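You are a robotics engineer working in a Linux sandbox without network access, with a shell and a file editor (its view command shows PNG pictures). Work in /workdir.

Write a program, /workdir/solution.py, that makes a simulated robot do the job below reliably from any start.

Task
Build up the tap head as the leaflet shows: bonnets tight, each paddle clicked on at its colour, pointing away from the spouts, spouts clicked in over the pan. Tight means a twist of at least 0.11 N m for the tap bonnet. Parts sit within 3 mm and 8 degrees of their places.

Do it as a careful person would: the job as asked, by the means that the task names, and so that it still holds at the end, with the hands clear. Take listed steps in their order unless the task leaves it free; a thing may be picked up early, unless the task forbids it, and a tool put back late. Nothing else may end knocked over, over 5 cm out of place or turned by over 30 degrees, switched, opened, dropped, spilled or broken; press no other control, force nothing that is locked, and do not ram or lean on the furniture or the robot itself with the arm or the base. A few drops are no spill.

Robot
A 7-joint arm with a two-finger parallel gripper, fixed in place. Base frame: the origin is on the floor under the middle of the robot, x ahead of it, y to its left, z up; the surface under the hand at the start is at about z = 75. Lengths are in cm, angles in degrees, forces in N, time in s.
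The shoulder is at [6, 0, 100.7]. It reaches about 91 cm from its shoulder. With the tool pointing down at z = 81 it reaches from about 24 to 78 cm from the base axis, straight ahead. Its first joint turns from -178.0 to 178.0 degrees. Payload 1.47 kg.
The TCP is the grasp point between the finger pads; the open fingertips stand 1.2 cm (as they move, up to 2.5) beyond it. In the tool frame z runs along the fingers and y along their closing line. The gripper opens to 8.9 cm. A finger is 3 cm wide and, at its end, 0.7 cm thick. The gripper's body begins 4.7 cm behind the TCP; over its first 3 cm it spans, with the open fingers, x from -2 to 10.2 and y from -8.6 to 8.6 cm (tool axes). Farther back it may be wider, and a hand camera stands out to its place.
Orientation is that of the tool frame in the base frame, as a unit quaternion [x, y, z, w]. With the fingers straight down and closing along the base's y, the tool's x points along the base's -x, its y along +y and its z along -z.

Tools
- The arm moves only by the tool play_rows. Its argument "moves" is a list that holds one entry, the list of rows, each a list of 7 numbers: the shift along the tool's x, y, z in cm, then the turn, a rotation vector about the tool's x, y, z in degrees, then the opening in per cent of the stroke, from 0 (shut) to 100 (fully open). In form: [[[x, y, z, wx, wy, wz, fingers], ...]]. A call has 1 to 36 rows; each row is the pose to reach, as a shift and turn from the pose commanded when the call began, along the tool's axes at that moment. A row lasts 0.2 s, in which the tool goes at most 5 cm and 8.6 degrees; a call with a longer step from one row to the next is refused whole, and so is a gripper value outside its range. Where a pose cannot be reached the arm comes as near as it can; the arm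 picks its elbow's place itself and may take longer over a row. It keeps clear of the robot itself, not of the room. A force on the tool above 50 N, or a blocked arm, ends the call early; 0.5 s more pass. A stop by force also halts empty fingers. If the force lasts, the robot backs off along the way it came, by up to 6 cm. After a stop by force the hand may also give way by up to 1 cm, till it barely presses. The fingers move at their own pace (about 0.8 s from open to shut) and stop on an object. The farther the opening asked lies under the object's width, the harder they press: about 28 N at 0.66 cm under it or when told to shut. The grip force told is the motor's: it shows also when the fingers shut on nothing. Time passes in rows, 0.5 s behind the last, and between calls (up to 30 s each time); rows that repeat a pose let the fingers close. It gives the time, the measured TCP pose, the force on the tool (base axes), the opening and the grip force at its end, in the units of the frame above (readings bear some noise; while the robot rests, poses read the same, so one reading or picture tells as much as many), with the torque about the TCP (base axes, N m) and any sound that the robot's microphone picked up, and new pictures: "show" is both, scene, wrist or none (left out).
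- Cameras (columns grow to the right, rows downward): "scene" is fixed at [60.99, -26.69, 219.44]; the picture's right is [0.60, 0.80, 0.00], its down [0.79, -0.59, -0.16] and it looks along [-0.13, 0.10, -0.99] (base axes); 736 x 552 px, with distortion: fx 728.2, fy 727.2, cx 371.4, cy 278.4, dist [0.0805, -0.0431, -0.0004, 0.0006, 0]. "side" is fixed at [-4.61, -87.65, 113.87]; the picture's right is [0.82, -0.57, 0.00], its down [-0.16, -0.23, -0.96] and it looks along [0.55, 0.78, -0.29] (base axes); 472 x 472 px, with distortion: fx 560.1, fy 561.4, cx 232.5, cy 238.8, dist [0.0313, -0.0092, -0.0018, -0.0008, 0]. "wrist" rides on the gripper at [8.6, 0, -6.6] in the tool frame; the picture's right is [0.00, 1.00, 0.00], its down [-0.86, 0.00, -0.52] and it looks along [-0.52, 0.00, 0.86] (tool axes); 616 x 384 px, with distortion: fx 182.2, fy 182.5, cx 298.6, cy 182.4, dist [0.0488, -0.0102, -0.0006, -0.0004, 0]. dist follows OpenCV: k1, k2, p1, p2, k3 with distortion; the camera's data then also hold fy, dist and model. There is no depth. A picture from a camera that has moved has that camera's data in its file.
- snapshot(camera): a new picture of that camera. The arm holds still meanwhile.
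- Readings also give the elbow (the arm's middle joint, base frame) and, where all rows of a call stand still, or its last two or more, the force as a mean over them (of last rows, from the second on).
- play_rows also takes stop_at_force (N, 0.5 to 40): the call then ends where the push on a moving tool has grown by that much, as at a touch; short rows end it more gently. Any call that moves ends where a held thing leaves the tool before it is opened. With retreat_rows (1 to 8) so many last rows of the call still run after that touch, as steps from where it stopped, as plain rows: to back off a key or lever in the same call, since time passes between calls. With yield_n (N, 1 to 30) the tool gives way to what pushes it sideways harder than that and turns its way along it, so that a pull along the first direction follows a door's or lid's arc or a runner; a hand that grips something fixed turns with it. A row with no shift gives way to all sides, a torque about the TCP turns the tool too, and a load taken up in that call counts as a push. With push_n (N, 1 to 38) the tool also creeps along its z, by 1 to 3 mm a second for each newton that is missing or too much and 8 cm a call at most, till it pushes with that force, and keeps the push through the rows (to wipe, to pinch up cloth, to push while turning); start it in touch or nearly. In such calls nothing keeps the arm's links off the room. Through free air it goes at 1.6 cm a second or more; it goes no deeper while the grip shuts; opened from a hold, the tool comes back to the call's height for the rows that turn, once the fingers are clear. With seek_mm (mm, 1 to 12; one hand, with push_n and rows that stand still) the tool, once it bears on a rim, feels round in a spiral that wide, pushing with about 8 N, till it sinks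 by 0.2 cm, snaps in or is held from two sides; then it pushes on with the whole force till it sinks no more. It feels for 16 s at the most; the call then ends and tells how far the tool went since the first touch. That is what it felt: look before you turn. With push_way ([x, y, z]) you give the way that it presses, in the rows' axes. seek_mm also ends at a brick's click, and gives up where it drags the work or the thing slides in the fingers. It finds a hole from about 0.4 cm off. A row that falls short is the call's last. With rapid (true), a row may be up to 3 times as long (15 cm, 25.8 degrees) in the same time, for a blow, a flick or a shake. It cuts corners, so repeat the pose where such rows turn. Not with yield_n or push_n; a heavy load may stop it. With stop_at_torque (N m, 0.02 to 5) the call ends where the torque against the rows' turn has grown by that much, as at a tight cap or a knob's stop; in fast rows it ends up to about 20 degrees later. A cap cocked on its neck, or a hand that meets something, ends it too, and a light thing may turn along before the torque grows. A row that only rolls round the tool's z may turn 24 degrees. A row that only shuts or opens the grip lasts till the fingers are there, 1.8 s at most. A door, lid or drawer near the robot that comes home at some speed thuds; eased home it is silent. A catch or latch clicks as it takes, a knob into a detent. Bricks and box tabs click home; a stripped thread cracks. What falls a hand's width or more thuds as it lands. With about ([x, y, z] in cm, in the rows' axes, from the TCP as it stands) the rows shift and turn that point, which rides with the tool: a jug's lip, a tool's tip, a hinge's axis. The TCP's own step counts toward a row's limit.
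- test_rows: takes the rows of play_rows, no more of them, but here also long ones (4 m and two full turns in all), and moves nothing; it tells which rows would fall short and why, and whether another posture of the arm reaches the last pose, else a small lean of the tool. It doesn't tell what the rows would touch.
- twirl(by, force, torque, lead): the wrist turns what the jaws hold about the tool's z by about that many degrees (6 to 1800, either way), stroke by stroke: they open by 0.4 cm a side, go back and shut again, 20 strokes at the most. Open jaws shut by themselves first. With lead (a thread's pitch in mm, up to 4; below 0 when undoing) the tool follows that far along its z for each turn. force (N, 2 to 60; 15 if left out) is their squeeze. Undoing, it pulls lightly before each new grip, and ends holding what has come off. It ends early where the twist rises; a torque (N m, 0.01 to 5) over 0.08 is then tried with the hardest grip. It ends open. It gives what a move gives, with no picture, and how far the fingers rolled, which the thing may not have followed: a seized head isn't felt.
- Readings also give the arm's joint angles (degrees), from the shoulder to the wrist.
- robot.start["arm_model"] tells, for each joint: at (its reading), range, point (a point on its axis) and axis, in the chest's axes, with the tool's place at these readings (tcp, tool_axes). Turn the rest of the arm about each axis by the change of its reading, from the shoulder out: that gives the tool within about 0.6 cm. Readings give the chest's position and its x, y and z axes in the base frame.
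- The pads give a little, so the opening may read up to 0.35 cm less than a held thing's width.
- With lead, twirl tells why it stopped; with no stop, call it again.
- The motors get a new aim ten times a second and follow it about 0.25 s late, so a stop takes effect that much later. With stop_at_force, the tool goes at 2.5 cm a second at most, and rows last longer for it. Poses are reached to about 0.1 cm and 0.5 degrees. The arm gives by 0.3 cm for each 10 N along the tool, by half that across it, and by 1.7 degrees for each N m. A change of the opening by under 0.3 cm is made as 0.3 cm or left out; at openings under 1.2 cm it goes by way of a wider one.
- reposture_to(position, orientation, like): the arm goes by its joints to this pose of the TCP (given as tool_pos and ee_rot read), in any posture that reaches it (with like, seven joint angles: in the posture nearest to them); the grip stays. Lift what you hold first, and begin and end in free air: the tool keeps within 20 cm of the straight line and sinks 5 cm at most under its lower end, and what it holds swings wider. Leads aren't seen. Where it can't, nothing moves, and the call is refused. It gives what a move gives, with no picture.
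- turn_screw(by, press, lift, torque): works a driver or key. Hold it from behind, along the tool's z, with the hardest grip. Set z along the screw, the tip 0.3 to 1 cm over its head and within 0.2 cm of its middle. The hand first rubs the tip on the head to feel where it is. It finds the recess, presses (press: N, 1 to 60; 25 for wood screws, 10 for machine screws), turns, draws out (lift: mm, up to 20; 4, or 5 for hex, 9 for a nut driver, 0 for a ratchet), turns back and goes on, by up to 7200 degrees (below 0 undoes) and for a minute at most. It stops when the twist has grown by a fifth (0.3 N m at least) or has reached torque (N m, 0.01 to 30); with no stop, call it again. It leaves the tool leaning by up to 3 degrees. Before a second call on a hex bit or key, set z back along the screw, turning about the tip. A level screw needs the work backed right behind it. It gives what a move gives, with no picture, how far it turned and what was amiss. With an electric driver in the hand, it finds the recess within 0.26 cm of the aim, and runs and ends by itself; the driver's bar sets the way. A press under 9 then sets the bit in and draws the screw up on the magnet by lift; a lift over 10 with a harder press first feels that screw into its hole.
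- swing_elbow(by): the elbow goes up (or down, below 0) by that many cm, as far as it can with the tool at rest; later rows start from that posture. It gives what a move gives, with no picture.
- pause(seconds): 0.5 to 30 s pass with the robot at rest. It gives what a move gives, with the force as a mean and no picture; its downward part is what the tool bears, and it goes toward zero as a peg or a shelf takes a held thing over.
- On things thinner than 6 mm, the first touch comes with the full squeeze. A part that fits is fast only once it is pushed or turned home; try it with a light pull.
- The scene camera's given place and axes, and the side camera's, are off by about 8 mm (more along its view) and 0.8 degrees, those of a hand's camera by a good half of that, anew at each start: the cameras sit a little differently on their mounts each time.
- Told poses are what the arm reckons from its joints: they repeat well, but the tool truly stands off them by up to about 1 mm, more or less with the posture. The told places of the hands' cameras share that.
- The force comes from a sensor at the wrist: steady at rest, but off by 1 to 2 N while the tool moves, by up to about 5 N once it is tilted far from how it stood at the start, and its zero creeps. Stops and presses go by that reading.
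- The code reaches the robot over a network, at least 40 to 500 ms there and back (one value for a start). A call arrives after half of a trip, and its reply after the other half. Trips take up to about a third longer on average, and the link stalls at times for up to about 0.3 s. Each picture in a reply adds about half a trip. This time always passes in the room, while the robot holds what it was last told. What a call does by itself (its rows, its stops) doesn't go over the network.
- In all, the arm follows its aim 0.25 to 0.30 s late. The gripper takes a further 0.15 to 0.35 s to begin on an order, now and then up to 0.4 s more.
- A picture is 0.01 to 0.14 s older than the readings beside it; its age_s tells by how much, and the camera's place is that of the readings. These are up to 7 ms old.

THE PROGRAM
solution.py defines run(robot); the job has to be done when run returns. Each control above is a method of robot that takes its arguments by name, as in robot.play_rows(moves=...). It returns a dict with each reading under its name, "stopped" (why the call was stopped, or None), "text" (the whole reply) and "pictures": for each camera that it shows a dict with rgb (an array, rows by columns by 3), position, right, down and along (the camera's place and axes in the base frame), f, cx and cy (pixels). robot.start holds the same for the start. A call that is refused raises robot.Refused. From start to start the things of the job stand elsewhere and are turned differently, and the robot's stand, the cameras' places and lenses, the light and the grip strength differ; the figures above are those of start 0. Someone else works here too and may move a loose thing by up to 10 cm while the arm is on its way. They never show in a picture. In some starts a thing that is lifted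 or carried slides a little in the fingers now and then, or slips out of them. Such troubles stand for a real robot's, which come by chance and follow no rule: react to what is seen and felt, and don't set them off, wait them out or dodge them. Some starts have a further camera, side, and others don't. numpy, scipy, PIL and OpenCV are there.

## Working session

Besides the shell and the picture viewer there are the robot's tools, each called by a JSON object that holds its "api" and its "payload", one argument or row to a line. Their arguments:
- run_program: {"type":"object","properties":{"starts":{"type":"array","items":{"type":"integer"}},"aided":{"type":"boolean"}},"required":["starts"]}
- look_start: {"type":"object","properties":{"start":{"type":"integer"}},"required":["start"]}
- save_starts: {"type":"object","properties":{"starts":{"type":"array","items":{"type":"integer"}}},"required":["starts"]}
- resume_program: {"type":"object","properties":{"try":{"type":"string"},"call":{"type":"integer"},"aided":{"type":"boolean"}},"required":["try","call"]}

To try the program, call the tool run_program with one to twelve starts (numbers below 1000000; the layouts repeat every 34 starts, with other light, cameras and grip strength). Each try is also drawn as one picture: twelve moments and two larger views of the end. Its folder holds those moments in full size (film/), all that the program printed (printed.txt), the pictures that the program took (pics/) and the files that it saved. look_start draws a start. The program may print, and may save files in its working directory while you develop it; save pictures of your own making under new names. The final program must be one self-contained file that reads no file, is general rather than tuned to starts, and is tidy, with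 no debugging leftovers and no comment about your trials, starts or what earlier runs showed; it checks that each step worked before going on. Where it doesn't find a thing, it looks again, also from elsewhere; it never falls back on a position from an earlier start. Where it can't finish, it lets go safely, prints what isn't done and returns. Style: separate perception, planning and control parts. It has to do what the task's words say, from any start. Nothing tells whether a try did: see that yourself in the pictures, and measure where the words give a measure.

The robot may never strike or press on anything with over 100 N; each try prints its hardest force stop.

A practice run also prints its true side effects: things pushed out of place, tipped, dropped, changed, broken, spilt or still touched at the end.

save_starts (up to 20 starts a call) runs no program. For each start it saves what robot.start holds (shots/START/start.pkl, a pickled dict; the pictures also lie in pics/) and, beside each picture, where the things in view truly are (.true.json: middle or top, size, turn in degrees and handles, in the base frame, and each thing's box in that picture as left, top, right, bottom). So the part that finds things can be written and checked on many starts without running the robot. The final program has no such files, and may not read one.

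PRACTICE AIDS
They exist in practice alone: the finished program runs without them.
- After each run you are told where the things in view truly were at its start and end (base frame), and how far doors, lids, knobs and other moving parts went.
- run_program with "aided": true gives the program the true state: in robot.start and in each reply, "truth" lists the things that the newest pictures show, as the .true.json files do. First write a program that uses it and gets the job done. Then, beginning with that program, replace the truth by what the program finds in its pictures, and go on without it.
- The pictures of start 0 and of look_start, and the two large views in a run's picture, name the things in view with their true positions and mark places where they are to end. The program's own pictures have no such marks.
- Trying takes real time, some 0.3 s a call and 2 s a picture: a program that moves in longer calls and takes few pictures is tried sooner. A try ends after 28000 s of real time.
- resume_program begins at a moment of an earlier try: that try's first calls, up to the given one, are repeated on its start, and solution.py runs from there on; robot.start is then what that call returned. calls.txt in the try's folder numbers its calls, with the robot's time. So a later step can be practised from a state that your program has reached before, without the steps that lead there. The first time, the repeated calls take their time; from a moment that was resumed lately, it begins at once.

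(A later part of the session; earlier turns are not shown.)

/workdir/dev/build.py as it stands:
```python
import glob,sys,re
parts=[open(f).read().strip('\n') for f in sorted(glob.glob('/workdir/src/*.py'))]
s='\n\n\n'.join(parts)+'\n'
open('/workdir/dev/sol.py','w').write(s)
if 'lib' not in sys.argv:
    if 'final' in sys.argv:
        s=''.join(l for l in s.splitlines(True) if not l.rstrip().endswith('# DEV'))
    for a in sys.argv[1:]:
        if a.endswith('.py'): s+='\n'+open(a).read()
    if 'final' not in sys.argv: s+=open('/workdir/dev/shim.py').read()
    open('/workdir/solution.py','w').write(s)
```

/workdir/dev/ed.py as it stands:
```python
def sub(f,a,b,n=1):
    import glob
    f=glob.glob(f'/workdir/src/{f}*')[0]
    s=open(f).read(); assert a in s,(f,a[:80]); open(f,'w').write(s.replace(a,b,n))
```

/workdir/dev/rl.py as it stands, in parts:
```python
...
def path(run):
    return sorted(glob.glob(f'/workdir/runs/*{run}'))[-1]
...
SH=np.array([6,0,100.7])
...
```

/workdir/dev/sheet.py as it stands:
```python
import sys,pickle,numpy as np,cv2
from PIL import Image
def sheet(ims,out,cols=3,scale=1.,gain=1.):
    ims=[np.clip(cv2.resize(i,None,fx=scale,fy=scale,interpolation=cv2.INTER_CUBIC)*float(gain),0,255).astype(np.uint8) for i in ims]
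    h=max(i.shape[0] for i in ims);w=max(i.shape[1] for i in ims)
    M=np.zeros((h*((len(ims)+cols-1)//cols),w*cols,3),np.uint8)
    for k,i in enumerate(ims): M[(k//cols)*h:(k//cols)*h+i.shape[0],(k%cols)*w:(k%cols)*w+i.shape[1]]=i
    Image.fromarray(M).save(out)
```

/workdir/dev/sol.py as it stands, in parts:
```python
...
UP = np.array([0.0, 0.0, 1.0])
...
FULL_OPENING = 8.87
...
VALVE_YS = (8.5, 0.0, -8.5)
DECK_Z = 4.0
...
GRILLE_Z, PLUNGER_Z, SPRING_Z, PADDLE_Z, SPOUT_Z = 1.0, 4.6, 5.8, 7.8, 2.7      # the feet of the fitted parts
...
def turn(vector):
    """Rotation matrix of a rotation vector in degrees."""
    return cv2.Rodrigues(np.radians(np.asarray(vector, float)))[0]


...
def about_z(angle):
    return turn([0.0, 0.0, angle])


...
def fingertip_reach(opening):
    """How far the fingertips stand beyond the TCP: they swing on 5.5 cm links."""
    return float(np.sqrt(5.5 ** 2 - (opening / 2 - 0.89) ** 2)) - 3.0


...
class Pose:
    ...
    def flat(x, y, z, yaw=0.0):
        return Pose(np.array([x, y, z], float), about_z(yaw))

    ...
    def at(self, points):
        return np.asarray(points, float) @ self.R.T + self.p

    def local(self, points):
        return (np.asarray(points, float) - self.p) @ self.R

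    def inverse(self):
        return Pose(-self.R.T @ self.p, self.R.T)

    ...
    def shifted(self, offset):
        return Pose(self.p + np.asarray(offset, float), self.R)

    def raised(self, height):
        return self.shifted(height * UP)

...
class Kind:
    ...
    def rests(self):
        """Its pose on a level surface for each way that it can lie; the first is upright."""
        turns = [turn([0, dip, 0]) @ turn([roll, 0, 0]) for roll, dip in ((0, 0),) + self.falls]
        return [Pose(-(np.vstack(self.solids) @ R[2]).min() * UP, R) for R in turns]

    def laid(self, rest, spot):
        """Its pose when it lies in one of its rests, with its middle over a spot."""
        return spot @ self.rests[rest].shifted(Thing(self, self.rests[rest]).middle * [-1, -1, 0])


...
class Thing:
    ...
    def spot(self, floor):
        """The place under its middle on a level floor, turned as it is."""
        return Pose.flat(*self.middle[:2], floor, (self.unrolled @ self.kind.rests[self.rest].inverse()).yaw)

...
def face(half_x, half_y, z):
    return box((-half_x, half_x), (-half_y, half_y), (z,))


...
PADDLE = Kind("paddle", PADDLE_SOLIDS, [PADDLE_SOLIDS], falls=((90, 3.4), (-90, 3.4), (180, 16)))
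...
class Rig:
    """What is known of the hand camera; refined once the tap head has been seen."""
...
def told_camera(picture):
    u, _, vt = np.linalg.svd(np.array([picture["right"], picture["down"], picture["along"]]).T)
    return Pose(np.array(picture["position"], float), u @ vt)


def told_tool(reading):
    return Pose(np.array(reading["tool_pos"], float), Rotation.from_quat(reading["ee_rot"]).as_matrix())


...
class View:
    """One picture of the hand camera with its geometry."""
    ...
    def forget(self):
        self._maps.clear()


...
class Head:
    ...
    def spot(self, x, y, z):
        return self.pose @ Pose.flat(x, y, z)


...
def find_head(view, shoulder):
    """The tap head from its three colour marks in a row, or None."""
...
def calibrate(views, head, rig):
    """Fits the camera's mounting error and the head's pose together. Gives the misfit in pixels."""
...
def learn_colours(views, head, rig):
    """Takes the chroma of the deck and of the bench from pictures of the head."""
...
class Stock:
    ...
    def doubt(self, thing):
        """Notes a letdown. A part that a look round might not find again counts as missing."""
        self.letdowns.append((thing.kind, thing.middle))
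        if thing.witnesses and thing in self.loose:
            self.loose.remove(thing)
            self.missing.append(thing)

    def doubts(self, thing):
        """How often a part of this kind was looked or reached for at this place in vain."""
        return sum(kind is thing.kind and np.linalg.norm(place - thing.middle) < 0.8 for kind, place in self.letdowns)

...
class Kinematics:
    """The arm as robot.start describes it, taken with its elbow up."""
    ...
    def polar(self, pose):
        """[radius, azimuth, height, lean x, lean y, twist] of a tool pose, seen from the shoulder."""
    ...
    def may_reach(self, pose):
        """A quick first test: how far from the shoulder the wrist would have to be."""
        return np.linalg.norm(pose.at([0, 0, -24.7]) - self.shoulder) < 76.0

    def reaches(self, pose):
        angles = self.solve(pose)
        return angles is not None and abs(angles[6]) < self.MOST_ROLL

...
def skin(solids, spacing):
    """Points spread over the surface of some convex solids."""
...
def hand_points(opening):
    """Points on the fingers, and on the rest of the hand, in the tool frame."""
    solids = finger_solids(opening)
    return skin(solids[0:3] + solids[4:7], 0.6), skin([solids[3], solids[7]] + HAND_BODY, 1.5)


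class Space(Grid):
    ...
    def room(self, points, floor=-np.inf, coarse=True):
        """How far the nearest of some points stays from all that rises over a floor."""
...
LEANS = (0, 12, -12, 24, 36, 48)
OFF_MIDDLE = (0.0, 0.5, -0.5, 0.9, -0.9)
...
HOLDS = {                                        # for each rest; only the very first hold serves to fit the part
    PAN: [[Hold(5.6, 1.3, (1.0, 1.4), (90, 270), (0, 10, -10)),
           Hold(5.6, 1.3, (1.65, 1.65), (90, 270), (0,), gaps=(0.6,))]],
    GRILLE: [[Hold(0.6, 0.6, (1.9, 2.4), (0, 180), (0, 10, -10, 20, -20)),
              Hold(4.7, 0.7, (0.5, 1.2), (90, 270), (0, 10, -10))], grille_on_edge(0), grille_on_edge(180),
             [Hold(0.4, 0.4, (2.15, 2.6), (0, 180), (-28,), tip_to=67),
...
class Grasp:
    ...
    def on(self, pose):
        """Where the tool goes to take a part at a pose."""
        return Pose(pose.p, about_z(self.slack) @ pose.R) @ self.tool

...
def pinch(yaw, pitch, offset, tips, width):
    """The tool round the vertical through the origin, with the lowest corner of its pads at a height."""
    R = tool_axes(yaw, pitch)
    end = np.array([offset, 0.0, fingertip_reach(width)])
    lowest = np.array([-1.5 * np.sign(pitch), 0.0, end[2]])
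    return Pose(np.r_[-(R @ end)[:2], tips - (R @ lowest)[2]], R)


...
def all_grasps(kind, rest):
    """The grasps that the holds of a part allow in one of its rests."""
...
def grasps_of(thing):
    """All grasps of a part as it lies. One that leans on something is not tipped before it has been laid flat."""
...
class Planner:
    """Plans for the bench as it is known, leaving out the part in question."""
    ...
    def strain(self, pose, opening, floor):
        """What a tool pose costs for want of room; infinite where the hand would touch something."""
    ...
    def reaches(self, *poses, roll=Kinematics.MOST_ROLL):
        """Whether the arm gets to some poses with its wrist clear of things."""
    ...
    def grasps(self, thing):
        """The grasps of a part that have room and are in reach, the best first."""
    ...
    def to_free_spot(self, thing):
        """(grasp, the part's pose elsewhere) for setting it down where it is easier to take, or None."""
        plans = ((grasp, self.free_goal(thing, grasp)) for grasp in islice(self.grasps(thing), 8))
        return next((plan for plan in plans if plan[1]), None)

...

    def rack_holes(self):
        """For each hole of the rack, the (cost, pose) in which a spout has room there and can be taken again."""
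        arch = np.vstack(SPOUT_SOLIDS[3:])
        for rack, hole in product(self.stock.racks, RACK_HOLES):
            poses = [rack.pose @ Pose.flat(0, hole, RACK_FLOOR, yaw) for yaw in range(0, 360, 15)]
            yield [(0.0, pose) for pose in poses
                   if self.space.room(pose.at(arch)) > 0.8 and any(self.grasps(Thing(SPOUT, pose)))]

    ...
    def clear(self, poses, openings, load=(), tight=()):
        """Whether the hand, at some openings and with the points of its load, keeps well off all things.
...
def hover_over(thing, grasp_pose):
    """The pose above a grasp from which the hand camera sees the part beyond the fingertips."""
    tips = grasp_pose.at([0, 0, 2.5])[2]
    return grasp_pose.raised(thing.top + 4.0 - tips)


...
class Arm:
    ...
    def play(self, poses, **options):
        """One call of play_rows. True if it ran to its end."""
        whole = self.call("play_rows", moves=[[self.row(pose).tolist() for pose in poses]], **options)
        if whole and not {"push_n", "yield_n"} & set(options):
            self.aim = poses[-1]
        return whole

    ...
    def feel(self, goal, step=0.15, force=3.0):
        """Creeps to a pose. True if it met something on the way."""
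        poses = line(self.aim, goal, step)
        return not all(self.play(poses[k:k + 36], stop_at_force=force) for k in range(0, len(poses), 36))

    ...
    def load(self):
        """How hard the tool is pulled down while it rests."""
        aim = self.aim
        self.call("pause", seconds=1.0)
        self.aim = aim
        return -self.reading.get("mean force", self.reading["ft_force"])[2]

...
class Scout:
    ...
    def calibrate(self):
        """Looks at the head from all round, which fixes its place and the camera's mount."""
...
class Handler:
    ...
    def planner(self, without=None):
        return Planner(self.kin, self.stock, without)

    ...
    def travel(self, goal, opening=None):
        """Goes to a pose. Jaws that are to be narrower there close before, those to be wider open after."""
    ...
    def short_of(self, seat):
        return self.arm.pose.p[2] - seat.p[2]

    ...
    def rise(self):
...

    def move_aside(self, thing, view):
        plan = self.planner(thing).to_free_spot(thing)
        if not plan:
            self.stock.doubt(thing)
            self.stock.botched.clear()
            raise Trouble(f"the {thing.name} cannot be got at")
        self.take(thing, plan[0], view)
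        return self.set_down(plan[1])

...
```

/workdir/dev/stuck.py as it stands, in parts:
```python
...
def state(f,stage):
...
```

```bash
cd /workdir && python dev/build.py lib; sed -n 195,222p src/30_bench.py; cat > /tmp/t8.py <<'E'
from stuck import *
from collections import Counter
st,kin,src=state('/tmp/stock_023_start145_0.pkl',PADDLE); h=st.head
print(h.pose.p.round(1),round(h.pose.yaw),[ (t.kind.name,t.pose.p.round(1).tolist(),round(t.pose.yaw)) for t in st.loose if t.kind.name=='leaflet'])
st.fixed.append(Thing(PADDLE,h.spot(0,VALVE_YS[0],PADDLE_Z)))
st.loose=[t for t in st.loose if t.colour not in('red','yellow')]
for rest in range(4):
  for flip in (0,180):
    f=Thing(PADDLE,PADDLE.laid(rest,Pose.flat(66.7,-.2,75,163+90+flip)),'yellow',witnesses=[1])
    st.loose.append(f); pl=Planner(kin,st,f); c=Counter()
    for g in grasps_of(f):
        pose=g.on(f.pose)
        if not kin.may_reach(pose): c['mayreach',g.hold.width]+=1; continue
        tips = pose.at(face(1.5, g.hold.width / 2, fingertip_reach(g.hold.width)))[:, 2].min()
        fi,bo=hand_points(round(g.opening,1))
        if pl.space.room(pose.at(fi),tips+.3,coarse=False)<.04: c['fing',g.hold.width]+=1; continue
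        if pl.space.room(pose.at(bo))<.3: c['body',g.hold.width]+=1; continue
        if not pl.reaches(pose,hover_over(f,pose)): c['reach',g.hold.width]+=1; continue
        c['ok',g.hold.width]+=1
    print(rest,flip,dict(c), pl.to_free_spot(f) is not None, pl.space.room(skin(f.solids,.4),75,coarse=False)); st.loose.pop()
E
dev/py /tmp/t8.py; python - <<'E'
import cv2,numpy as np,glob,os
fs=sorted(glob.glob('runs/043_start247/pics/*_wrist.png'))
import json
ims=[]
for f in fs:
    n=int(os.path.basename(f)[:3]); d=json.load(open(f[:-3]+'json'))
    if n>432 and np.linalg.norm(np.array(d['position'][:2])-[66.7,-.2])<7 and d['position'][2]<97: 
        im=np.clip(cv2.imread(f)*1.4,0,255).astype(np.uint8); cv2.putText(im,str(n)+str(np.round(d['position'])),(5,20),0,.6,(0,255,0),2); ims.append(im)
print(len(ims)); ims=ims[::max(len(ims)//4,1)][:4]
cv2.imwrite('v/a.png',np.vstack([np.hstack(ims[k:k+2]) for k in range(0,len(ims),2)]))
E
```

```text
    near = best_views(views, spot.p[None])
    return max((settle(kind, [pose], views, shift, 15.0) for pose in lies(kind, spot)),
               key=lambda thing: thing.support + hollow_clue(thing, near))


def find_plunger(spot, views):
    """The plunger, standing or lying, whose cup is at a spot."""
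    lying = [spot @ Pose.flat(0, 0, 0, yaw) @ PLUNGER.rests[1].shifted([0, 0.5, 0]) for yaw in range(0, 360, 20)]
    return settle(PLUNGER, [spot] + lying, views, 0.5, 12.0)


def find_leaflet(ground):
    """The leaflet, in slices: it leans back at 60 degrees from its front edge."""
    solid = cv2.morphologyEx((ground.solid > 0.5).astype(np.uint8), cv2.MORPH_CLOSE, disc(7))
    solid = cv2.morphologyEx(solid, cv2.MORPH_OPEN, np.ones((33, 33), np.uint8))
    columns = np.abs(np.arange(Grid.SHAPE[1]) * Grid.STEP - Grid.HALF[1]) < STATION_HALF_WIDTH - 2
    cells = max(blobs(solid * columns * (np.arange(Grid.SHAPE[0]) > Grid.SHAPE[0] // 2)[:, None]), key=len, default=[])
    if len(cells) * Grid.STEP ** 2 < 300:
        return []
    front = np.array([(c, cells[cells[:, 0] == c, 1].min()) for c in np.unique(cells[:, 0])])
    dy, dx, *middle = cv2.fitLine(front[10:-10].astype(np.float32), cv2.DIST_WELSCH, 0, 0.01, 0.01).ravel()
    edge = ground.place(middle, heading([dx * np.sign(dy), abs(dy)]) - 90)
    spread = edge.local([ground.place(cell).p for cell in cells[::7]])
    sides = spread[spread[:, 0] < 7, 1]
    slices = [box((x, 22.0), (sides.min() - 0.2, sides.max() + 0.2), (0, 1.75 * (x + 0.6))) for x in np.arange(0, 15, 0.5)]
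    return [Thing(Kind("leaflet", slices, []), edge)]


[55.5  1.  75. ] 0 [('leaflet', [68.6, 0.2, 75.0], -12)]
0 0 {('fing', 2.16): 1310, ('fing', 1.6): 126, ('body', 1.6): 10, ('fing', 5.83): 46, ('body', 5.83): 34, ('mayreach', 2.16): 6} False 0.5
0 180 {('fing', 2.16): 1226, ('body', 2.16): 83, ('fing', 1.6): 128, ('body', 1.6): 8, ('fing', 5.83): 46, ('body', 5.83): 34, ('mayreach', 2.16): 6, ('ok', 2.16): 1} True 0.5
1 0 {('body', 5.83): 55, ('fing', 5.83): 81, ('fing', 1.9): 174, ('body', 1.9): 2, ('mayreach', 5.83): 2, ('fing', 1.3): 126, ('body', 1.3): 10} False 0.5
1 180 {('fing', 5.83): 56, ('fing', 1.9): 150, ('body', 1.9): 26, ('body', 5.83): 76, ('reach', 5.83): 4, ('mayreach', 5.83): 2, ('fing', 1.3): 116, ('body', 1.3): 20} False 0.5
2 0 {('fing', 5.83): 56, ('fing', 1.9): 176, ('body', 5.83): 76, ('mayreach', 5.83): 2, ('reach', 5.83): 4, ('fing', 1.3): 58, ('body', 1.3): 78} False 0.5
2 180 {('body', 5.83): 55, ('fing', 5.83): 81, ('fing', 1.9): 150, ('body', 1.9): 26, ('mayreach', 5.83): 2, ('fing', 1.3): 130, ('body', 1.3): 6} False 0.5
3 0 {('body', 5.83): 73, ('fing', 5.83): 79, ('fing', 2.16): 176, ('mayreach', 5.83): 2, ('reach', 5.83): 2, ('fing', 1.6): 126, ('body', 1.6): 10} False 0.5
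3 180 {('fing', 5.83): 81, ('body', 5.83): 72, ('fing', 2.16): 158, ('body', 2.16): 18, ('reach', 5.83): 1, ('mayreach', 5.83): 2, ('fing', 1.6): 130, ('body', 1.6): 6} False 0.5
16
```

View /workdir/v/a.png

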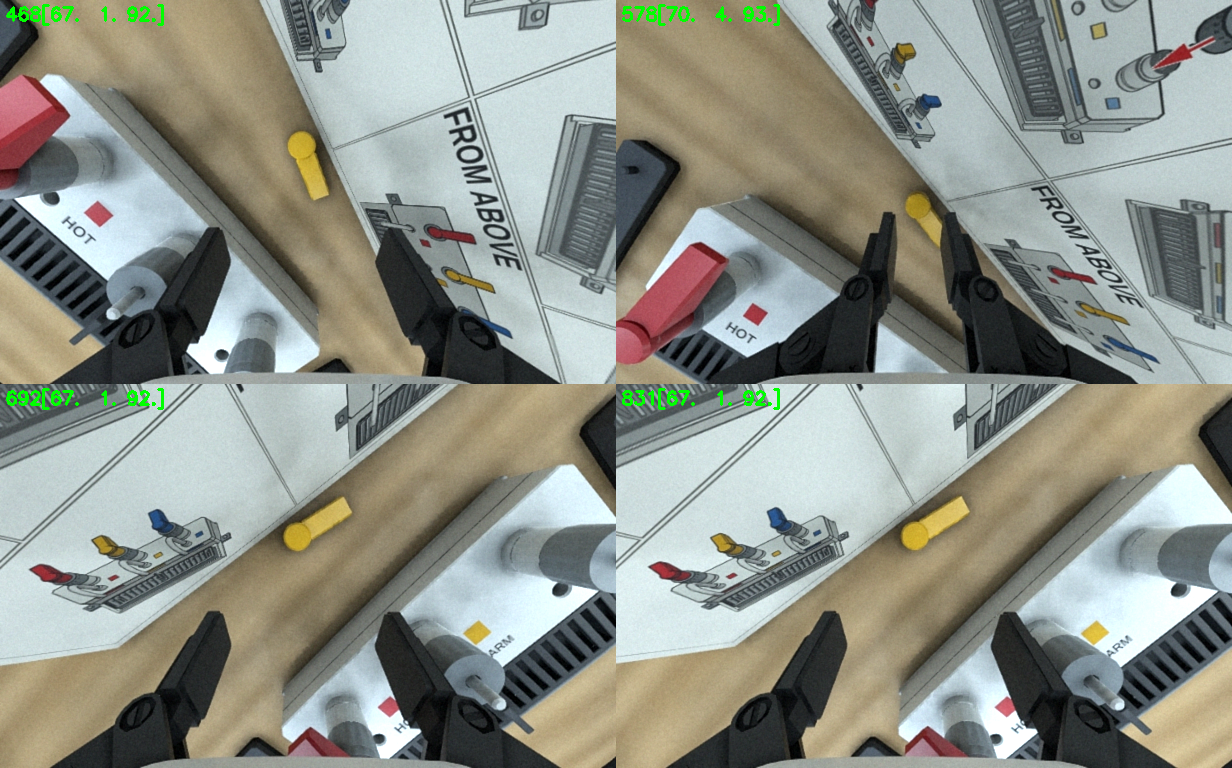

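```bash
cd /workdir && cat > /tmp/e.py <<'E'
from ed import sub
sub('55','''    def rack_holes(self):
''','''    def to_open_ground(self, thing):
        """(tool pose, shift) for sliding a boxed-in part, under the shut fingertips, to where it can be taken, or None."""
        points = skin(thing.solids, 0.3)
        top = points[np.argmax(points[:, 2] - 0.6 * np.linalg.norm((points - points.mean(0))[:, :2], axis=1))]
        tools = [Pose(top, turn(lean * about_z(yaw)[:, 0])) @ pinch(yaw, pitch, -1.3 * np.sign(pitch), 0.0, 0.0)
                 for pitch, lean in ((0, 0), (15, 0), (0, 15), (0, -15), (30, 0), (15, 15), (15, -15), (0, 28), (0, -28))
                 for yaw in range(0, 360, 20)]

        def room(shift):
            return self.space.room(points + shift, thing.bottom + 0.2, coarse=False)

        def passes(tool, shift):
            way = [tool.shifted(share * shift) for share in (0.0, 0.5, 1.0)]
            return all(np.isfinite(self.strain(pose, 0.0, top[2] - 0.3)) for pose in way) \\
                and self.reaches(tool, tool.raised(4.0), way[-1])

        tools = [tool for tool in tools if np.isfinite(self.strain(tool, 0.0, top[2] - 0.3))]
        shifts = [length * about_z(yaw)[:, 0] for length in (2.0, 3.5, 5.5, 8.0) for yaw in range(0, 360, 20)]
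        shifts = [shift for shift in shifts if min(room(share * shift) for share in (0.25, 0.5, 0.75)) >= min(room(0), 0.3)]
        for shift in sorted(shifts, key=lambda shift: np.linalg.norm(shift) / 8 - room(shift))[:12]:
            tool = next((tool for tool in tools if passes(tool, shift)), None)
            if tool and len(list(islice(self.grasps(replace(thing, pose=thing.pose.shifted(shift))), 4))) > 3:
                return tool, shift
        return None

    def rack_holes(self):
''')
sub('80','''        if not plan:
            self.stock.doubt(thing)
            self.stock.botched.clear()
''','''        if not plan:
            if self.stock.doubts(thing):
                self.slide_out(thing)
            self.stock.doubt(thing)
            self.stock.botched.clear()
''')
sub('80','''    def move_aside(self, thing, view):
''','''    def slide_out(self, thing):
        """Presses lightly on a part that the jaws find no room round, and slides it into the open if there is a way."""
        plan = self.planner(thing).to_open_ground(thing)
        if plan:
            tool, shift = plan
            self.travel(tool.raised(4.0), 0.0)
            if self.arm.feel(tool.raised(-0.6)) and self.short_of(tool) < 0.6:
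                self.arm.play([self.arm.aim.raised(-0.15)] * 2)
                print("  sliding", shift.round(1), self.kin.polar(tool).round(), self.short_of(tool).round(2), self.arm.reading["ft_force"])  # DEV
                self.arm.feel(self.arm.aim.shifted(shift), 0.3, 9.0)
                thing.pose = thing.pose.shifted((self.arm.pose.p - tool.p) * [1, 1, 0])
                print("  slid", (self.arm.pose.p - tool.p).round(1), self.arm.reading["ft_force"])  # DEV
            self.rise()

    def move_aside(self, thing, view):
''')
E
dev/py /tmp/e.py; python dev/build.py lib
cat >> dev/rl.py <<'E'
def setup_bare(run, start):
    """log.pkl (start only) and calib.pkl for a run without recorder; needs shots/<start>/start.pkl"""
    import json,os
    from PIL import Image
    s=pickle.load(open(f'/workdir/shots/{start}/start.pkl','rb')); rig=Rig(told_tool(s).inverse()@told_camera(s['pictures']['wrist'])); out=[]
    for f in sorted(glob.glob(path(run)+'/pics/*_wrist.json'),key=lambda f:int(os.path.basename(f).split('_')[0])):
        p=json.load(open(f)); p['rgb']=np.asarray(Image.open(f[:-4]+'png').convert('RGB'))
        v=View(p,FULL_OPENING,rig); v.i=int(os.path.basename(f).split('_')[0]); out.append(v)
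    head=next(filter(None,(find_head(v,SH) for v in out[2:8])))
    aim=head.pose.at([-4.0,-1.4,DECK_Z]); cal=[v for v in out[2:14] if np.linalg.norm(v.told.local(aim)[:2])<2.5][:8]
    head=find_head(cal[0],SH); m=calibrate(cal,head,rig); learn_colours(cal,head,rig); print('calib',len(cal),m)
    pickle.dump([[x.p,x.R] if isinstance(x,Pose) else x for x in (rig.error,rig.wood,rig.white,rig.mount,head.pose,head.colours)],open(path(run)+'/calib.pkl','wb'))
    pickle.dump([('start',{},s,'')],open(path(run)+'/log.pkl','wb'))
    for v in out: v.forget()
    return out,rig,head,Kinematics(s)
E
cat > /tmp/t9.py <<'E'
from stuck import *
import time
vs,rig,head,kin=setup_bare('043_start247',247); print(head.pose.p.round(2))
st,kin,src=state('/tmp/stock_023_start145_0.pkl',PADDLE); h=st.head
st.fixed.append(Thing(PADDLE,h.spot(0,VALVE_YS[0],PADDLE_Z)))
st.loose=[t for t in st.loose if t.colour not in('red','yellow')]
for rest in range(4):
  for flip in (0,180):
    f=Thing(PADDLE,PADDLE.laid(rest,Pose.flat(66.7,-.2,75,163+90+flip)),'yellow',witnesses=[1])
    st.loose.append(f); pl=Planner(kin,st,f); t=time.time(); p=pl.to_open_ground(f)
    print(rest,flip,p and (kin.polar(p[0]).round(),p[1].round(1)),round(time.time()-t,1)); st.loose.pop()
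E
dev/py /tmp/t9.py; sed -n 395,402p runs/043_start247/calls.txt
```

```text
calib 8 0.166971958700065
[55.49  0.99 75.06]
0 0 (array([61.,  0., 79.,  0., -0., 20.]), array([-1.5,  1.3,  0. ])) 0.4
0 180 (array([61., -1., 79.,  0., -0., 21.]), array([-1.5,  1.3,  0. ])) 0.3
1 0 (array([ 61.,   1.,  79.,   0.,  -0., 319.]), array([-1.5,  1.3,  0. ])) 0.2
1 180 (array([60., -1., 79.,  0., -0., 21.]), array([-1.5,  1.3,  0. ])) 0.2
2 0 (array([ 61.,   1.,  79.,   0.,  -0., 319.]), array([-1.5,  1.3,  0. ])) 0.2
2 180 (array([60., -1., 79.,  0., -0., 21.]), array([-1.5,  1.3,  0. ])) 0.2
3 0 (array([61.,  0., 79.,  0., -0., 20.]), array([-1.9,  0.7,  0. ])) 0.2
3 180 (array([61., -1., 79.,  0., -0., 21.]), array([-1.5,  1.3,  0. ])) 0.2
395 1064.3 s play_rows
396 1064.5 s snapshot
397 1066.3 s play_rows
398 1066.4 s snapshot
399 1068.5 s play_rows
400 1068.6 s snapshot
401 1070.8 s play_rows
402 1071.0 s snapshot
```

```bash
cd /workdir && cat > /tmp/e.py <<'E'
from ed import sub
sub('55','for length in (2.0, 3.5, 5.5, 8.0) for','for length in (3.0, 5.0, 8.0) for')
E
dev/py /tmp/e.py; echo "043_start247|fitting the yellow paddle|2" > dev/resume.txt; python dev/build.py dev/resume.py; sed -n 380,385p runs/043_start247/calls.txt
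```

```text
380 1041.1 s play_rows
381 1042.4 s play_rows
382 1044.6 s play_rows
383 1047.1 s play_rows
384 1047.3 s snapshot
385 1048.7 s play_rows
```

{"api": "resume_program", "payload": {
  "try": "043_start247",
  "call": 383,
  "aided": true
}}

```text
start 247: the program ran to its end; ended at 1797 s after 431 calls; force stops 0; side effects: none; picture: runs/046_start247/film.png
truly, at the start (base frame, cm): drip pan middle [30.9, 19.9, 76.0], turned -96.0 degrees; drip grille middle [30.2, -14.1, 76.6], turned -86.0 degrees; tap plunger middle [38.8, 15.4, 77.3], turned -26.0 degrees; tap spring middle [37.6, 7.9, 75.7], turned 64.0 degrees; tap plunger middle [57.7, 16.5, 77.3], turned 123.0 degrees; tap spring middle [34.3, 0.5, 75.7], turned 151.0 degrees; tap plunger middle [51.6, 35.8, 77.3], turned -4.0 degrees; tap spring middle [38.5, 11.6, 75.7], turned -68.0 degrees; tap bonnet middle [39.7, 29.7, 75.9], turned 126.0 degrees; red tap paddle middle [33.3, -41.3, 76.0], turned 40.0 degrees; spout middle [41.1, -22.4, 79.3], turned -3.0 degrees; tap bonnet middle [50.5, 30.1, 75.9], turned -136.0 degrees; yellow tap paddle middle [46.6, -34.0, 76.0], turned 66.0 degrees; spout middle [47.1, -22.7, 79.3], turned -3.0 degrees; tap bonnet middle [70.5, 26.0, 75.9], turned -77.0 degrees; blue tap paddle middle [56.6, -34.1, 76.0], turned 149.0 degrees
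truly, at the end (base frame, cm): drip pan middle [45.2, 0.9, 76.6], turned -90.0 degrees; drip grille middle [45.1, 0.9, 77.6], turned -90.0 degrees; tap plunger middle [55.6, 1.0, 81.9], turned -47.0 degrees; tap plunger middle [55.6, -7.5, 81.9], turned 30.0 degrees; tap bonnet middle [55.5, 9.5, 81.9], turned 106.0 degrees; red tap paddle middle [57.3, 9.5, 83.8], turned -90.0 degrees; spout middle [41.1, -22.4, 79.3], turned -3.0 degrees; tap bonnet middle [55.5, 1.0, 81.9], turned -171.0 degrees; yellow tap paddle middle [66.8, -0.1, 76.0], turned 163.0 degrees; spout middle [47.1, -22.7, 79.3], turned -3.0 degrees; tap bonnet middle [55.5, -7.5, 81.9], turned -83.0 degrees; blue tap paddle middle [56.6, -34.1, 76.0], turned 149.0 degrees; spout middle [53.1, -23.1, 79.3], turned -3.0 degrees; leaflet middle [78.2, -2.2, 88.3], turned -102.0 degrees; spout holder middle [47.2, -19.7, 75.9], turned -93.0 degrees; spring holder middle [48.7, 22.5, 75.8], turned -90.0 degrees
real 315 cpu 97 | [431] resumed run ends
```

```bash
cd /workdir && cut -c1-200 runs/046_start247/out.txt | head -50
```

```text
[23] fitting the yellow paddle
[25]   seen yellow paddle 0.8 [ 0.01 -0.12] [67.06  1.52 75.06]
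[25] While fitting the yellow paddle: the yellow paddle cannot be got at
[49]   fitted yellow paddle 0.07 [0. 0. 0.] 5.4
[51]   seen yellow paddle 0.75 [-0.04 -0.12] [67.07  1.55 75.06]
[55] While fitting the yellow paddle: the yellow paddle cannot be got at
[79]   fitted yellow paddle 0.07 [0. 0. 0.] -5.8
[81]   seen yellow paddle 0.75 [-0.03  0.  ] [67.04  1.55 75.06]
[84]   seen yellow paddle 0.65 [ 0.   -0.02] [67.04  1.54 75.06]
[85]   met 1.15
[88]   met 1.1
[91]   met 1.17
[91] While fitting the yellow paddle: the fingers met something beside the yellow paddle
[115]   fitted yellow paddle 0.07 [0. 0. 0.] -8.3
[117]   seen yellow paddle 0.82 [-0.05 -0.11] [67.17  1.57 75.06]
[121] While fitting the yellow paddle: the yellow paddle cannot be got at
[145]   fitted yellow paddle 0.07 [0. 0. 0.] -8.7
[147]   seen yellow paddle 0.82 [-0.04 -0.11] [67.16  1.55 75.06]
[151] While fitting the yellow paddle: the yellow paddle cannot be got at
[175]   fitted yellow paddle 0.07 [0. 0. 0.] -9.2
[177]   seen yellow paddle 0.82 [ 0.02 -0.08] [67.2   1.57 75.06]
[181] While fitting the yellow paddle: the yellow paddle cannot be got at
[205]   fitted yellow paddle 0.07 [0. 0. 0.] -3.0
[207]   seen yellow paddle 0.82 [-0.03 -0.07] [67.19  1.59 75.06]
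[211] While fitting the yellow paddle: the yellow paddle cannot be got at
[235]   fitted yellow paddle 0.07 [0. 0. 0.] -10.4
[237]   seen yellow paddle 0.82 [-0.03 -0.07] [67.17  1.58 75.06]
[241] While fitting the yellow paddle: the yellow paddle cannot be got at
[265]   fitted yellow paddle 0.08 [0. 0. 0.] -6.9
[267]   seen yellow paddle 0.82 [-0.03 -0.09] [67.2   1.6  75.06]
[271] While fitting the yellow paddle: the yellow paddle cannot be got at
[295]   fitted yellow paddle 0.07 [0. 0. 0.] -2.3
[297]   seen yellow paddle 0.76 [ 0.   -0.11] [67.18  1.56 75.06]
[301] While fitting the yellow paddle: the yellow paddle cannot be got at
[325]   fitted yellow paddle 0.07 [0. 0. 0.] 3.2
[327]   seen yellow paddle 0.75 [ 0.01 -0.06] [67.21  1.57 75.06]
[330]   seen yellow paddle 0.64 [-0.   -0.01] [67.21  1.56 75.06]
[331]   met 1.14
[334]   met 1.12
[337]   met 1.18
[337] While fitting the yellow paddle: the fingers met something beside the yellow paddle
[361]   fitted yellow paddle 0.07 [0. 0. 0.] -5.9
[363]   seen yellow paddle 0.82 [-0.05 -0.07] [67.31  1.6  75.06]
[367] While fitting the yellow paddle: the yellow paddle cannot be got at
[391]   fitted yellow paddle 0.07 [0. 0. 0.] -4.1
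[393]   seen yellow paddle 0.76 [ 0.   -0.07] [67.32  1.57 75.06]
[397] While fitting the yellow paddle: the yellow paddle cannot be got at
[422]   fitted yellow paddle 0.07 [0. 0. 0.] 6.2
[424]   seen yellow paddle 0.82 [-0.1  -0.15] [67.28  1.55 75.06]
[428] While fitting the yellow paddle: the yellow paddle cannot be got at
```

```bash
cd /workdir && cat > /tmp/t10.py <<'E'
from rl import *
log=load('046_start247')
for i in list(range(51,57))+list(range(84,90)):
    n,kw,r,w=log[i]
    if 'tool_pos' in r: print(i,len(kw['moves'][0]),np.round(kw['moves'][0][-1],1).tolist(),r['tool_pos'],r['opening'],r['ft_force'],r['moment'],str(r['stopped'])[:50],w[-40:], told_tool(r).R[:,0].round(2),told_tool(r).R[:,2].round(2))
print([t for t in log[51][2]['truth'] if 'leaf' in t['name'] or 'yellow' in t['name']])
print([t for t in log[-1][2].get('truth',[]) if 'leaf' in t['name']])
E
dev/py /tmp/t10.py
```

```text
52 24 [5.3, 0.2, -3.7, -19.9, -4.7, 155.3, 100.0] [65.86, -0.45, 88.01] 8.88 [-0.2, -0.7, 0.1] [0.07, -0.02, 0.0] None _aside>slide_out>travel>follow>play>call [-0.27 -0.96 -0.08] [ 0.06  0.07 -1.  ]
53 12 [-0.8, -0.4, 4.8, 0.6, 5.3, 54.6, 100.0] [66.71, 0.67, 83.38] 8.88 [0.4, -0.4, 0.0] [0.05, 0.06, 0.0] None _aside>slide_out>travel>follow>play>call [-0.94 -0.34 -0.  ] [ 0.  0. -1.]
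54 31 [0.0, 0.0, 4.6, 0.0, 0.0, 0.0, 100.0] [66.71, 0.71, 80.14] 8.88 [-0.9, -0.5, 0.0] [0.09, 0.04, -0.04] stopped in row 24: the force on the tool changed b aside>slide_out>feel><genexpr>>play>call [-0.94 -0.34 -0.  ] [-0.  0. -1.]
55 3 [-0.0, 0.0, -4.0, 0.0, 0.0, 0.0, 100.0] [66.77, 0.66, 84.18] 8.88 [0.0, -0.8, 0.0] [0.1, 0.02, 0.0] None ve_aside>slide_out>rise>follow>play>call [-0.94 -0.34 -0.  ] [ 0.  0. -1.]
56 3 [0.0, 0.0, 0.0, 0.0, 0.0, 0.0, 100.0] [66.76, 0.66, 84.15] 8.88 [0.2, -0.8, 0.0] [0.1, 0.04, 0.0] None >free_the_hand>let_go>set_grip>play>call [-0.94 -0.34 -0.  ] [ 0.  0. -1.]
85 18 [-2.1, 0.0, 4.7, 0.0, 0.0, 0.2, 32.2] [65.9, 0.69, 79.25] 2.88 [-0.5, -0.3, 1.1] [0.04, 0.0, 0.01] stopped in row 17: the force on the tool changed b e>take>close_in>feel><genexpr>>play>call [0.72 0.56 0.41] [ 0.32  0.25 -0.91]
86 2 [0.3, 0.0, -0.7, 0.0, 0.0, 0.0, 32.2] [65.85, 0.7, 79.96] 2.88 [0.1, -0.5, -0.1] [0.07, 0.01, 0.03] None side>take>close_in>move>follow>play>call [0.72 0.56 0.41] [ 0.32  0.25 -0.91]
87 2 [-0.0, 0.3, -0.0, -0.0, 0.1, 0.2, 32.2] [66.0, 0.49, 79.99] 2.88 [0.2, -0.4, 0.0] [0.05, 0.02, 0.03] None side>take>close_in>move>follow>play>call [0.72 0.56 0.41] [ 0.32  0.25 -0.91]
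88 7 [-0.8, 0.0, 1.8, 0.0, 0.0, 0.0, 32.2] [66.03, 0.45, 79.2] 2.88 [0.3, -0.1, 1.4] [0.02, 0.03, 0.03] stopped in row 6: the force on the tool changed by e>take>close_in>feel><genexpr>>play>call [0.72 0.56 0.41] [ 0.32  0.25 -0.91]
89 2 [0.3, 0.0, -0.7, 0.0, 0.0, 0.0, 32.2] [65.97, 0.44, 79.95] 2.88 [0.0, -0.4, 0.6] [0.03, 0.03, 0.01] None side>take>close_in>move>follow>play>call [0.72 0.56 0.41] [ 0.32  0.25 -0.91]
[{'name': 'yellow tap paddle', 'centre': [66.5, -0.1, 76.0], 'size': [2.2, 5.9, 1.9], 'yaw': 163.0, 'tilt': 0, 'foot_top_z': [75.0, 76.9]}, {'name': 'leaflet', 'centre': [78.0, -2.2, 88.3], 'size': [42.0, 19.3, 26.5], 'yaw': -102.0, 'tilt': 0, 'foot_top_z': [75.0, 101.5]}]
[{'name': 'leaflet', 'centre': [78.2, -2.2, 88.3], 'size': [42.0, 19.3, 26.5], 'yaw': -102.0, 'tilt': 0, 'foot_top_z': [75.0, 101.5]}]
```

```bash
cd /workdir && cat > /tmp/t11.py <<'E'
from rl import *
from collections import Counter
for kind in HOLDS:
    faces=[ConvexHull(s).equations for s in kind.solids]
    for rest in range(len(kind.rests)):
        up=kind.rests[rest].R.T@UP; c=Counter(); n=Counter()
        for g in all_grasps(kind,rest):
            P=g.tool.at(hand_points(round(g.opening,1))[0]); P=np.vstack([P+h*up for h in (0,.5,1,2)])
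            d=min((P@f[:,:3].T+f[:,3]).max(1).min() for f in faces)
            k=HOLDS[kind][rest].index(g.hold); n[k]+=1; c[k]+= d<0.05
        print(kind.name,rest,{k:f'{c[k]}/{n[k]}' for k in n})
E
dev/py /tmp/t11.py
```

```text
pan 0 {0: '0/24', 1: '0/2'}
grille 0 {0: '8/32', 1: '0/24'}
grille 1 {0: '0/2', 1: '0/4'}
grille 2 {0: '0/2', 1: '0/4'}
grille 3 {0: '4/4', 1: '32/32'}
plunger 0 {0: '0/3312'}
plunger 1 {0: '0/6', 1: '0/164', 2: '10/60', 3: '0/44'}
spring 0 {0: '0/3528'}
spring 1 {0: '0/16', 1: '0/156', 2: '0/252', 3: '0/912'}
bonnet 0 {0: '0/3312'}
bonnet 1 {0: '0/6', 1: '0/168', 2: '0/236'}
bonnet 2 {0: '0/72', 1: '0/3312'}
paddle 0 {0: '0/612', 1: '0/136', 2: '0/80', 3: '318/704'}
paddle 1 {0: '0/18', 1: '0/176', 2: '0/120', 3: '2/136'}
paddle 2 {0: '0/18', 1: '0/176', 2: '0/120', 3: '2/136'}
paddle 3 {0: '0/36', 1: '0/176', 2: '0/120', 3: '0/136'}
spout 0 {0: '0/10'}
spout 1 {0: '0/4', 1: '0/40', 2: '0/8', 3: '0/8', 4: '0/8', 5: '0/32'}
spout 2 {0: '0/4', 1: '0/40', 2: '0/8', 3: '0/8', 4: '0/8', 5: '0/32'}
```

```bash
cd /workdir && cat > /tmp/e.py <<'E'
from ed import sub
sub('55','(20, -20, 160, 200, 35, -35, 145, 215), LEANS, OFF_MIDDLE)]','(20, -20, 160, 200), LEANS, OFF_MIDDLE, gaps=(1.6,))]')
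sub('80','''        if opening and opening < self.arm.grip:
''','''        if opening is not None and opening < self.arm.grip:
''')
sub('80','''        if opening and opening > self.arm.grip:
''','''        if opening is not None and opening > self.arm.grip:
''')
E
dev/py /tmp/e.py; python dev/build.py dev/resume.py; dev/py /tmp/t11.py | grep "paddle 0"
```

```text
paddle 0 {0: '0/612', 1: '0/136', 2: '0/80', 3: '0/176'}
```

{"api": "resume_program", "payload": {
  "try": "043_start247",
  "call": 383,
  "aided": true
}}

```text
start 247: the program ran to its end; ended at 1245 s after 113 calls; force stops 0; side effects: none; picture: runs/047_start247/film.png
truly, at the start (base frame, cm): drip pan middle [30.9, 19.9, 76.0], turned -96.0 degrees; drip grille middle [30.2, -14.1, 76.6], turned -86.0 degrees; tap plunger middle [38.8, 15.4, 77.3], turned -26.0 degrees; tap spring middle [37.6, 7.9, 75.7], turned 64.0 degrees; tap plunger middle [57.7, 16.5, 77.3], turned 123.0 degrees; tap spring middle [34.3, 0.5, 75.7], turned 151.0 degrees; tap plunger middle [51.6, 35.8, 77.3], turned -4.0 degrees; tap spring middle [38.5, 11.6, 75.7], turned -68.0 degrees; tap bonnet middle [39.7, 29.7, 75.9], turned 126.0 degrees; red tap paddle middle [33.3, -41.3, 76.0], turned 40.0 degrees; spout middle [41.1, -22.4, 79.3], turned -3.0 degrees; tap bonnet middle [50.5, 30.1, 75.9], turned -136.0 degrees; yellow tap paddle middle [46.6, -34.0, 76.0], turned 66.0 degrees; spout middle [47.1, -22.7, 79.3], turned -3.0 degrees; tap bonnet middle [70.5, 26.0, 75.9], turned -77.0 degrees; blue tap paddle middle [56.6, -34.1, 76.0], turned 149.0 degrees
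truly, at the end (base frame, cm): drip pan middle [45.2, 0.9, 76.6], turned -90.0 degrees; drip grille middle [45.1, 0.9, 77.6], turned -90.0 degrees; tap plunger middle [55.6, 1.0, 81.9], turned -47.0 degrees; tap plunger middle [55.6, -7.5, 81.9], turned 30.0 degrees; tap bonnet middle [55.5, 9.5, 81.9], turned 106.0 degrees; red tap paddle middle [57.3, 9.5, 83.8], turned -90.0 degrees; spout middle [41.1, -22.4, 79.3], turned -3.0 degrees; tap bonnet middle [55.5, 1.0, 81.9], turned -171.0 degrees; yellow tap paddle middle [57.3, 0.9, 83.8], turned -93.0 degrees; spout middle [47.1, -22.7, 79.3], turned -3.0 degrees; tap bonnet middle [55.5, -7.5, 81.9], turned -83.0 degrees; blue tap paddle middle [56.6, -34.1, 76.0], turned 149.0 degrees; spout middle [53.1, -23.1, 79.3], turned -3.0 degrees; leaflet middle [78.0, -2.2, 88.3], turned -102.0 degrees; spout holder middle [47.2, -19.7, 75.9], turned -93.0 degrees; spring holder middle [48.7, 22.5, 75.8], turned -90.0 degrees
real 83 cpu 20 | [113] resumed run ends
```

```bash
cd /workdir && cut -c1-200 runs/047_start247/out.txt | head -50
```

```text
[23] fitting the yellow paddle
[25]   seen yellow paddle 0.8 [ 0.01 -0.03] [67.08  1.57 75.06]
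[25] While fitting the yellow paddle: the yellow paddle cannot be got at
[49]   fitted yellow paddle 0.07 [0. 0. 0.] -1.2
[51]   seen yellow paddle 0.81 [-0.05 -0.09] [67.05  1.54 75.06]
[56]   sliding [-1.5  2.6  0. ] [61.  0. 79.  0. -0. 20.] 0.06 [0.7, -0.8, 2.6]
[57]   slid [-1.4  2.6  0. ] [0.9, -1.2, 3.4]
[58] While fitting the yellow paddle: the yellow paddle cannot be got at
[83]   fitted yellow paddle 0.07 [0. 0. 0.] -6.4
[85]   seen yellow paddle 0.78 [-0.02 -0.07] [65.62  4.02 75.06]
[89]   seen yellow paddle 0.68 [0.05 0.09] [65.67  4.11 75.06]
[91]   took yellow paddle 0 0 2.16 25.3 [59.  3. 78. 11. -6. 63.]
[97]   down 0.07
[102]   fitted yellow paddle 0.84 [0. 0. 0.] -3.1
[102] clicking the yellow paddle on
[104]   fitted yellow paddle 0.84 [0. 0. 0.] -3.3
[108]   top 0.18
[109]   pressed ['heard: snap'] [-0.05  0.04  4.35] [-1.2, -0.5, 32.3]
[110]   eased [0.65 0.03 4.4 ] [0.7, -0.4, 1.0]
[113] resumed run ends
```

```bash
cd /workdir; ls src dev; wc -l src/*; cat dev/exp247.py; cat dev/build.py
```

```text
dev:
aid.py
ba0.py
base.py
build.py
calls.py
cam.py
carry.py
drop.py
dry.py
ed.py
exp.py
exp247.py
final_043.py
inhand.py
inject.py
lint.py
meas.py
ok.py
only.py
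pairs.py
py
resume.py
resume.txt
rl.py
sheet.py
shim.py
show.py
slips.py
sol.py
spdata.py
springs.py
springviews.py
src_ctx10
src_ctx11
src_ctx12
src_ctx13
src_ctx5
src_ctx7
src_ctx8
src_ctx9
stripes.py
stuck.py
surveys.py
t_a.py
t_b.py
traces.py
tumble.py
why.py
x0.npy

src:
00_head.py
05_kinds.py
10_view.py
20_taphead.py
25_fit.py
27_spring.py
30_bench.py
33_stray.py
35_check.py
50_kin.py
55_plan.py
70_arm.py
80_job.py
   146 src/00_head.py
   154 src/05_kinds.py
   161 src/10_view.py
   134 src/20_taphead.py
   116 src/25_fit.py
    72 src/27_spring.py
   449 src/30_bench.py
   122 src/33_stray.py
    69 src/35_check.py
   115 src/50_kin.py
   398 src/55_plan.py
   190 src/70_arm.py
   695 src/80_job.py
  2821 total

import pickle as _pk
def run(robot):
    now = robot.start; robot.start = _pk.load(open('/workdir/shots/247/start.pkl', 'rb')); arm = Arm(robot); robot.start = now
    arm.reading = now; arm.aim = told_tool(now); arm.grip = 2.16 - 1.3
    seat = arm.aim.raised(-2.6)
    def show(tag):
        r = arm.robot.snapshot(camera='wrist'); tool = arm.pose
        t = [t for t in r['truth'] if 'yellow' in t['name']]
        t = t and t[0]
        print(tag, 'tool-seat', (tool.p - seat.p).round(2), 'op', arm.opening, 'F', arm.reading['ft_force'], t and (t['centre'], tool.local(np.array(t['centre'])).round(2), t['yaw'], t['tilt'], t['foot_top_z']), str(arm.reading['stopped'])[:110])
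    print('seat', seat.p, arm.kinematics.polar(seat).round()); show('start')
    hands = Handler(arm, None); hands.part = Thing(PADDLE, seat)
    press, feel = arm.press, arm.feel
    def pressing(*a, **k): press(*a, **k); show('pressed')
    def feeling(*a, **k): r = feel(*a, **k); show('felt'); return r
    arm.press, arm.feel = pressing, feeling
    try: hands.insert(seat, 0.3, 0.85); print('in')
    except Trouble as e: print(e)
import glob,sys,re
parts=[open(f).read().strip('\n') for f in sorted(glob.glob('/workdir/src/*.py'))]
s='\n\n\n'.join(parts)+'\n'
open('/workdir/dev/sol.py','w').write(s)
if 'lib' not in sys.argv:
    if 'final' in sys.argv:
        s=''.join(l for l in s.splitlines(True) if not l.rstrip().endswith('# DEV'))
    for a in sys.argv[1:]:
        if a.endswith('.py'): s+='\n'+open(a).read()
    if 'final' not in sys.argv: s+=open('/workdir/dev/shim.py').read()
    open('/workdir/solution.py','w').write(s)
```

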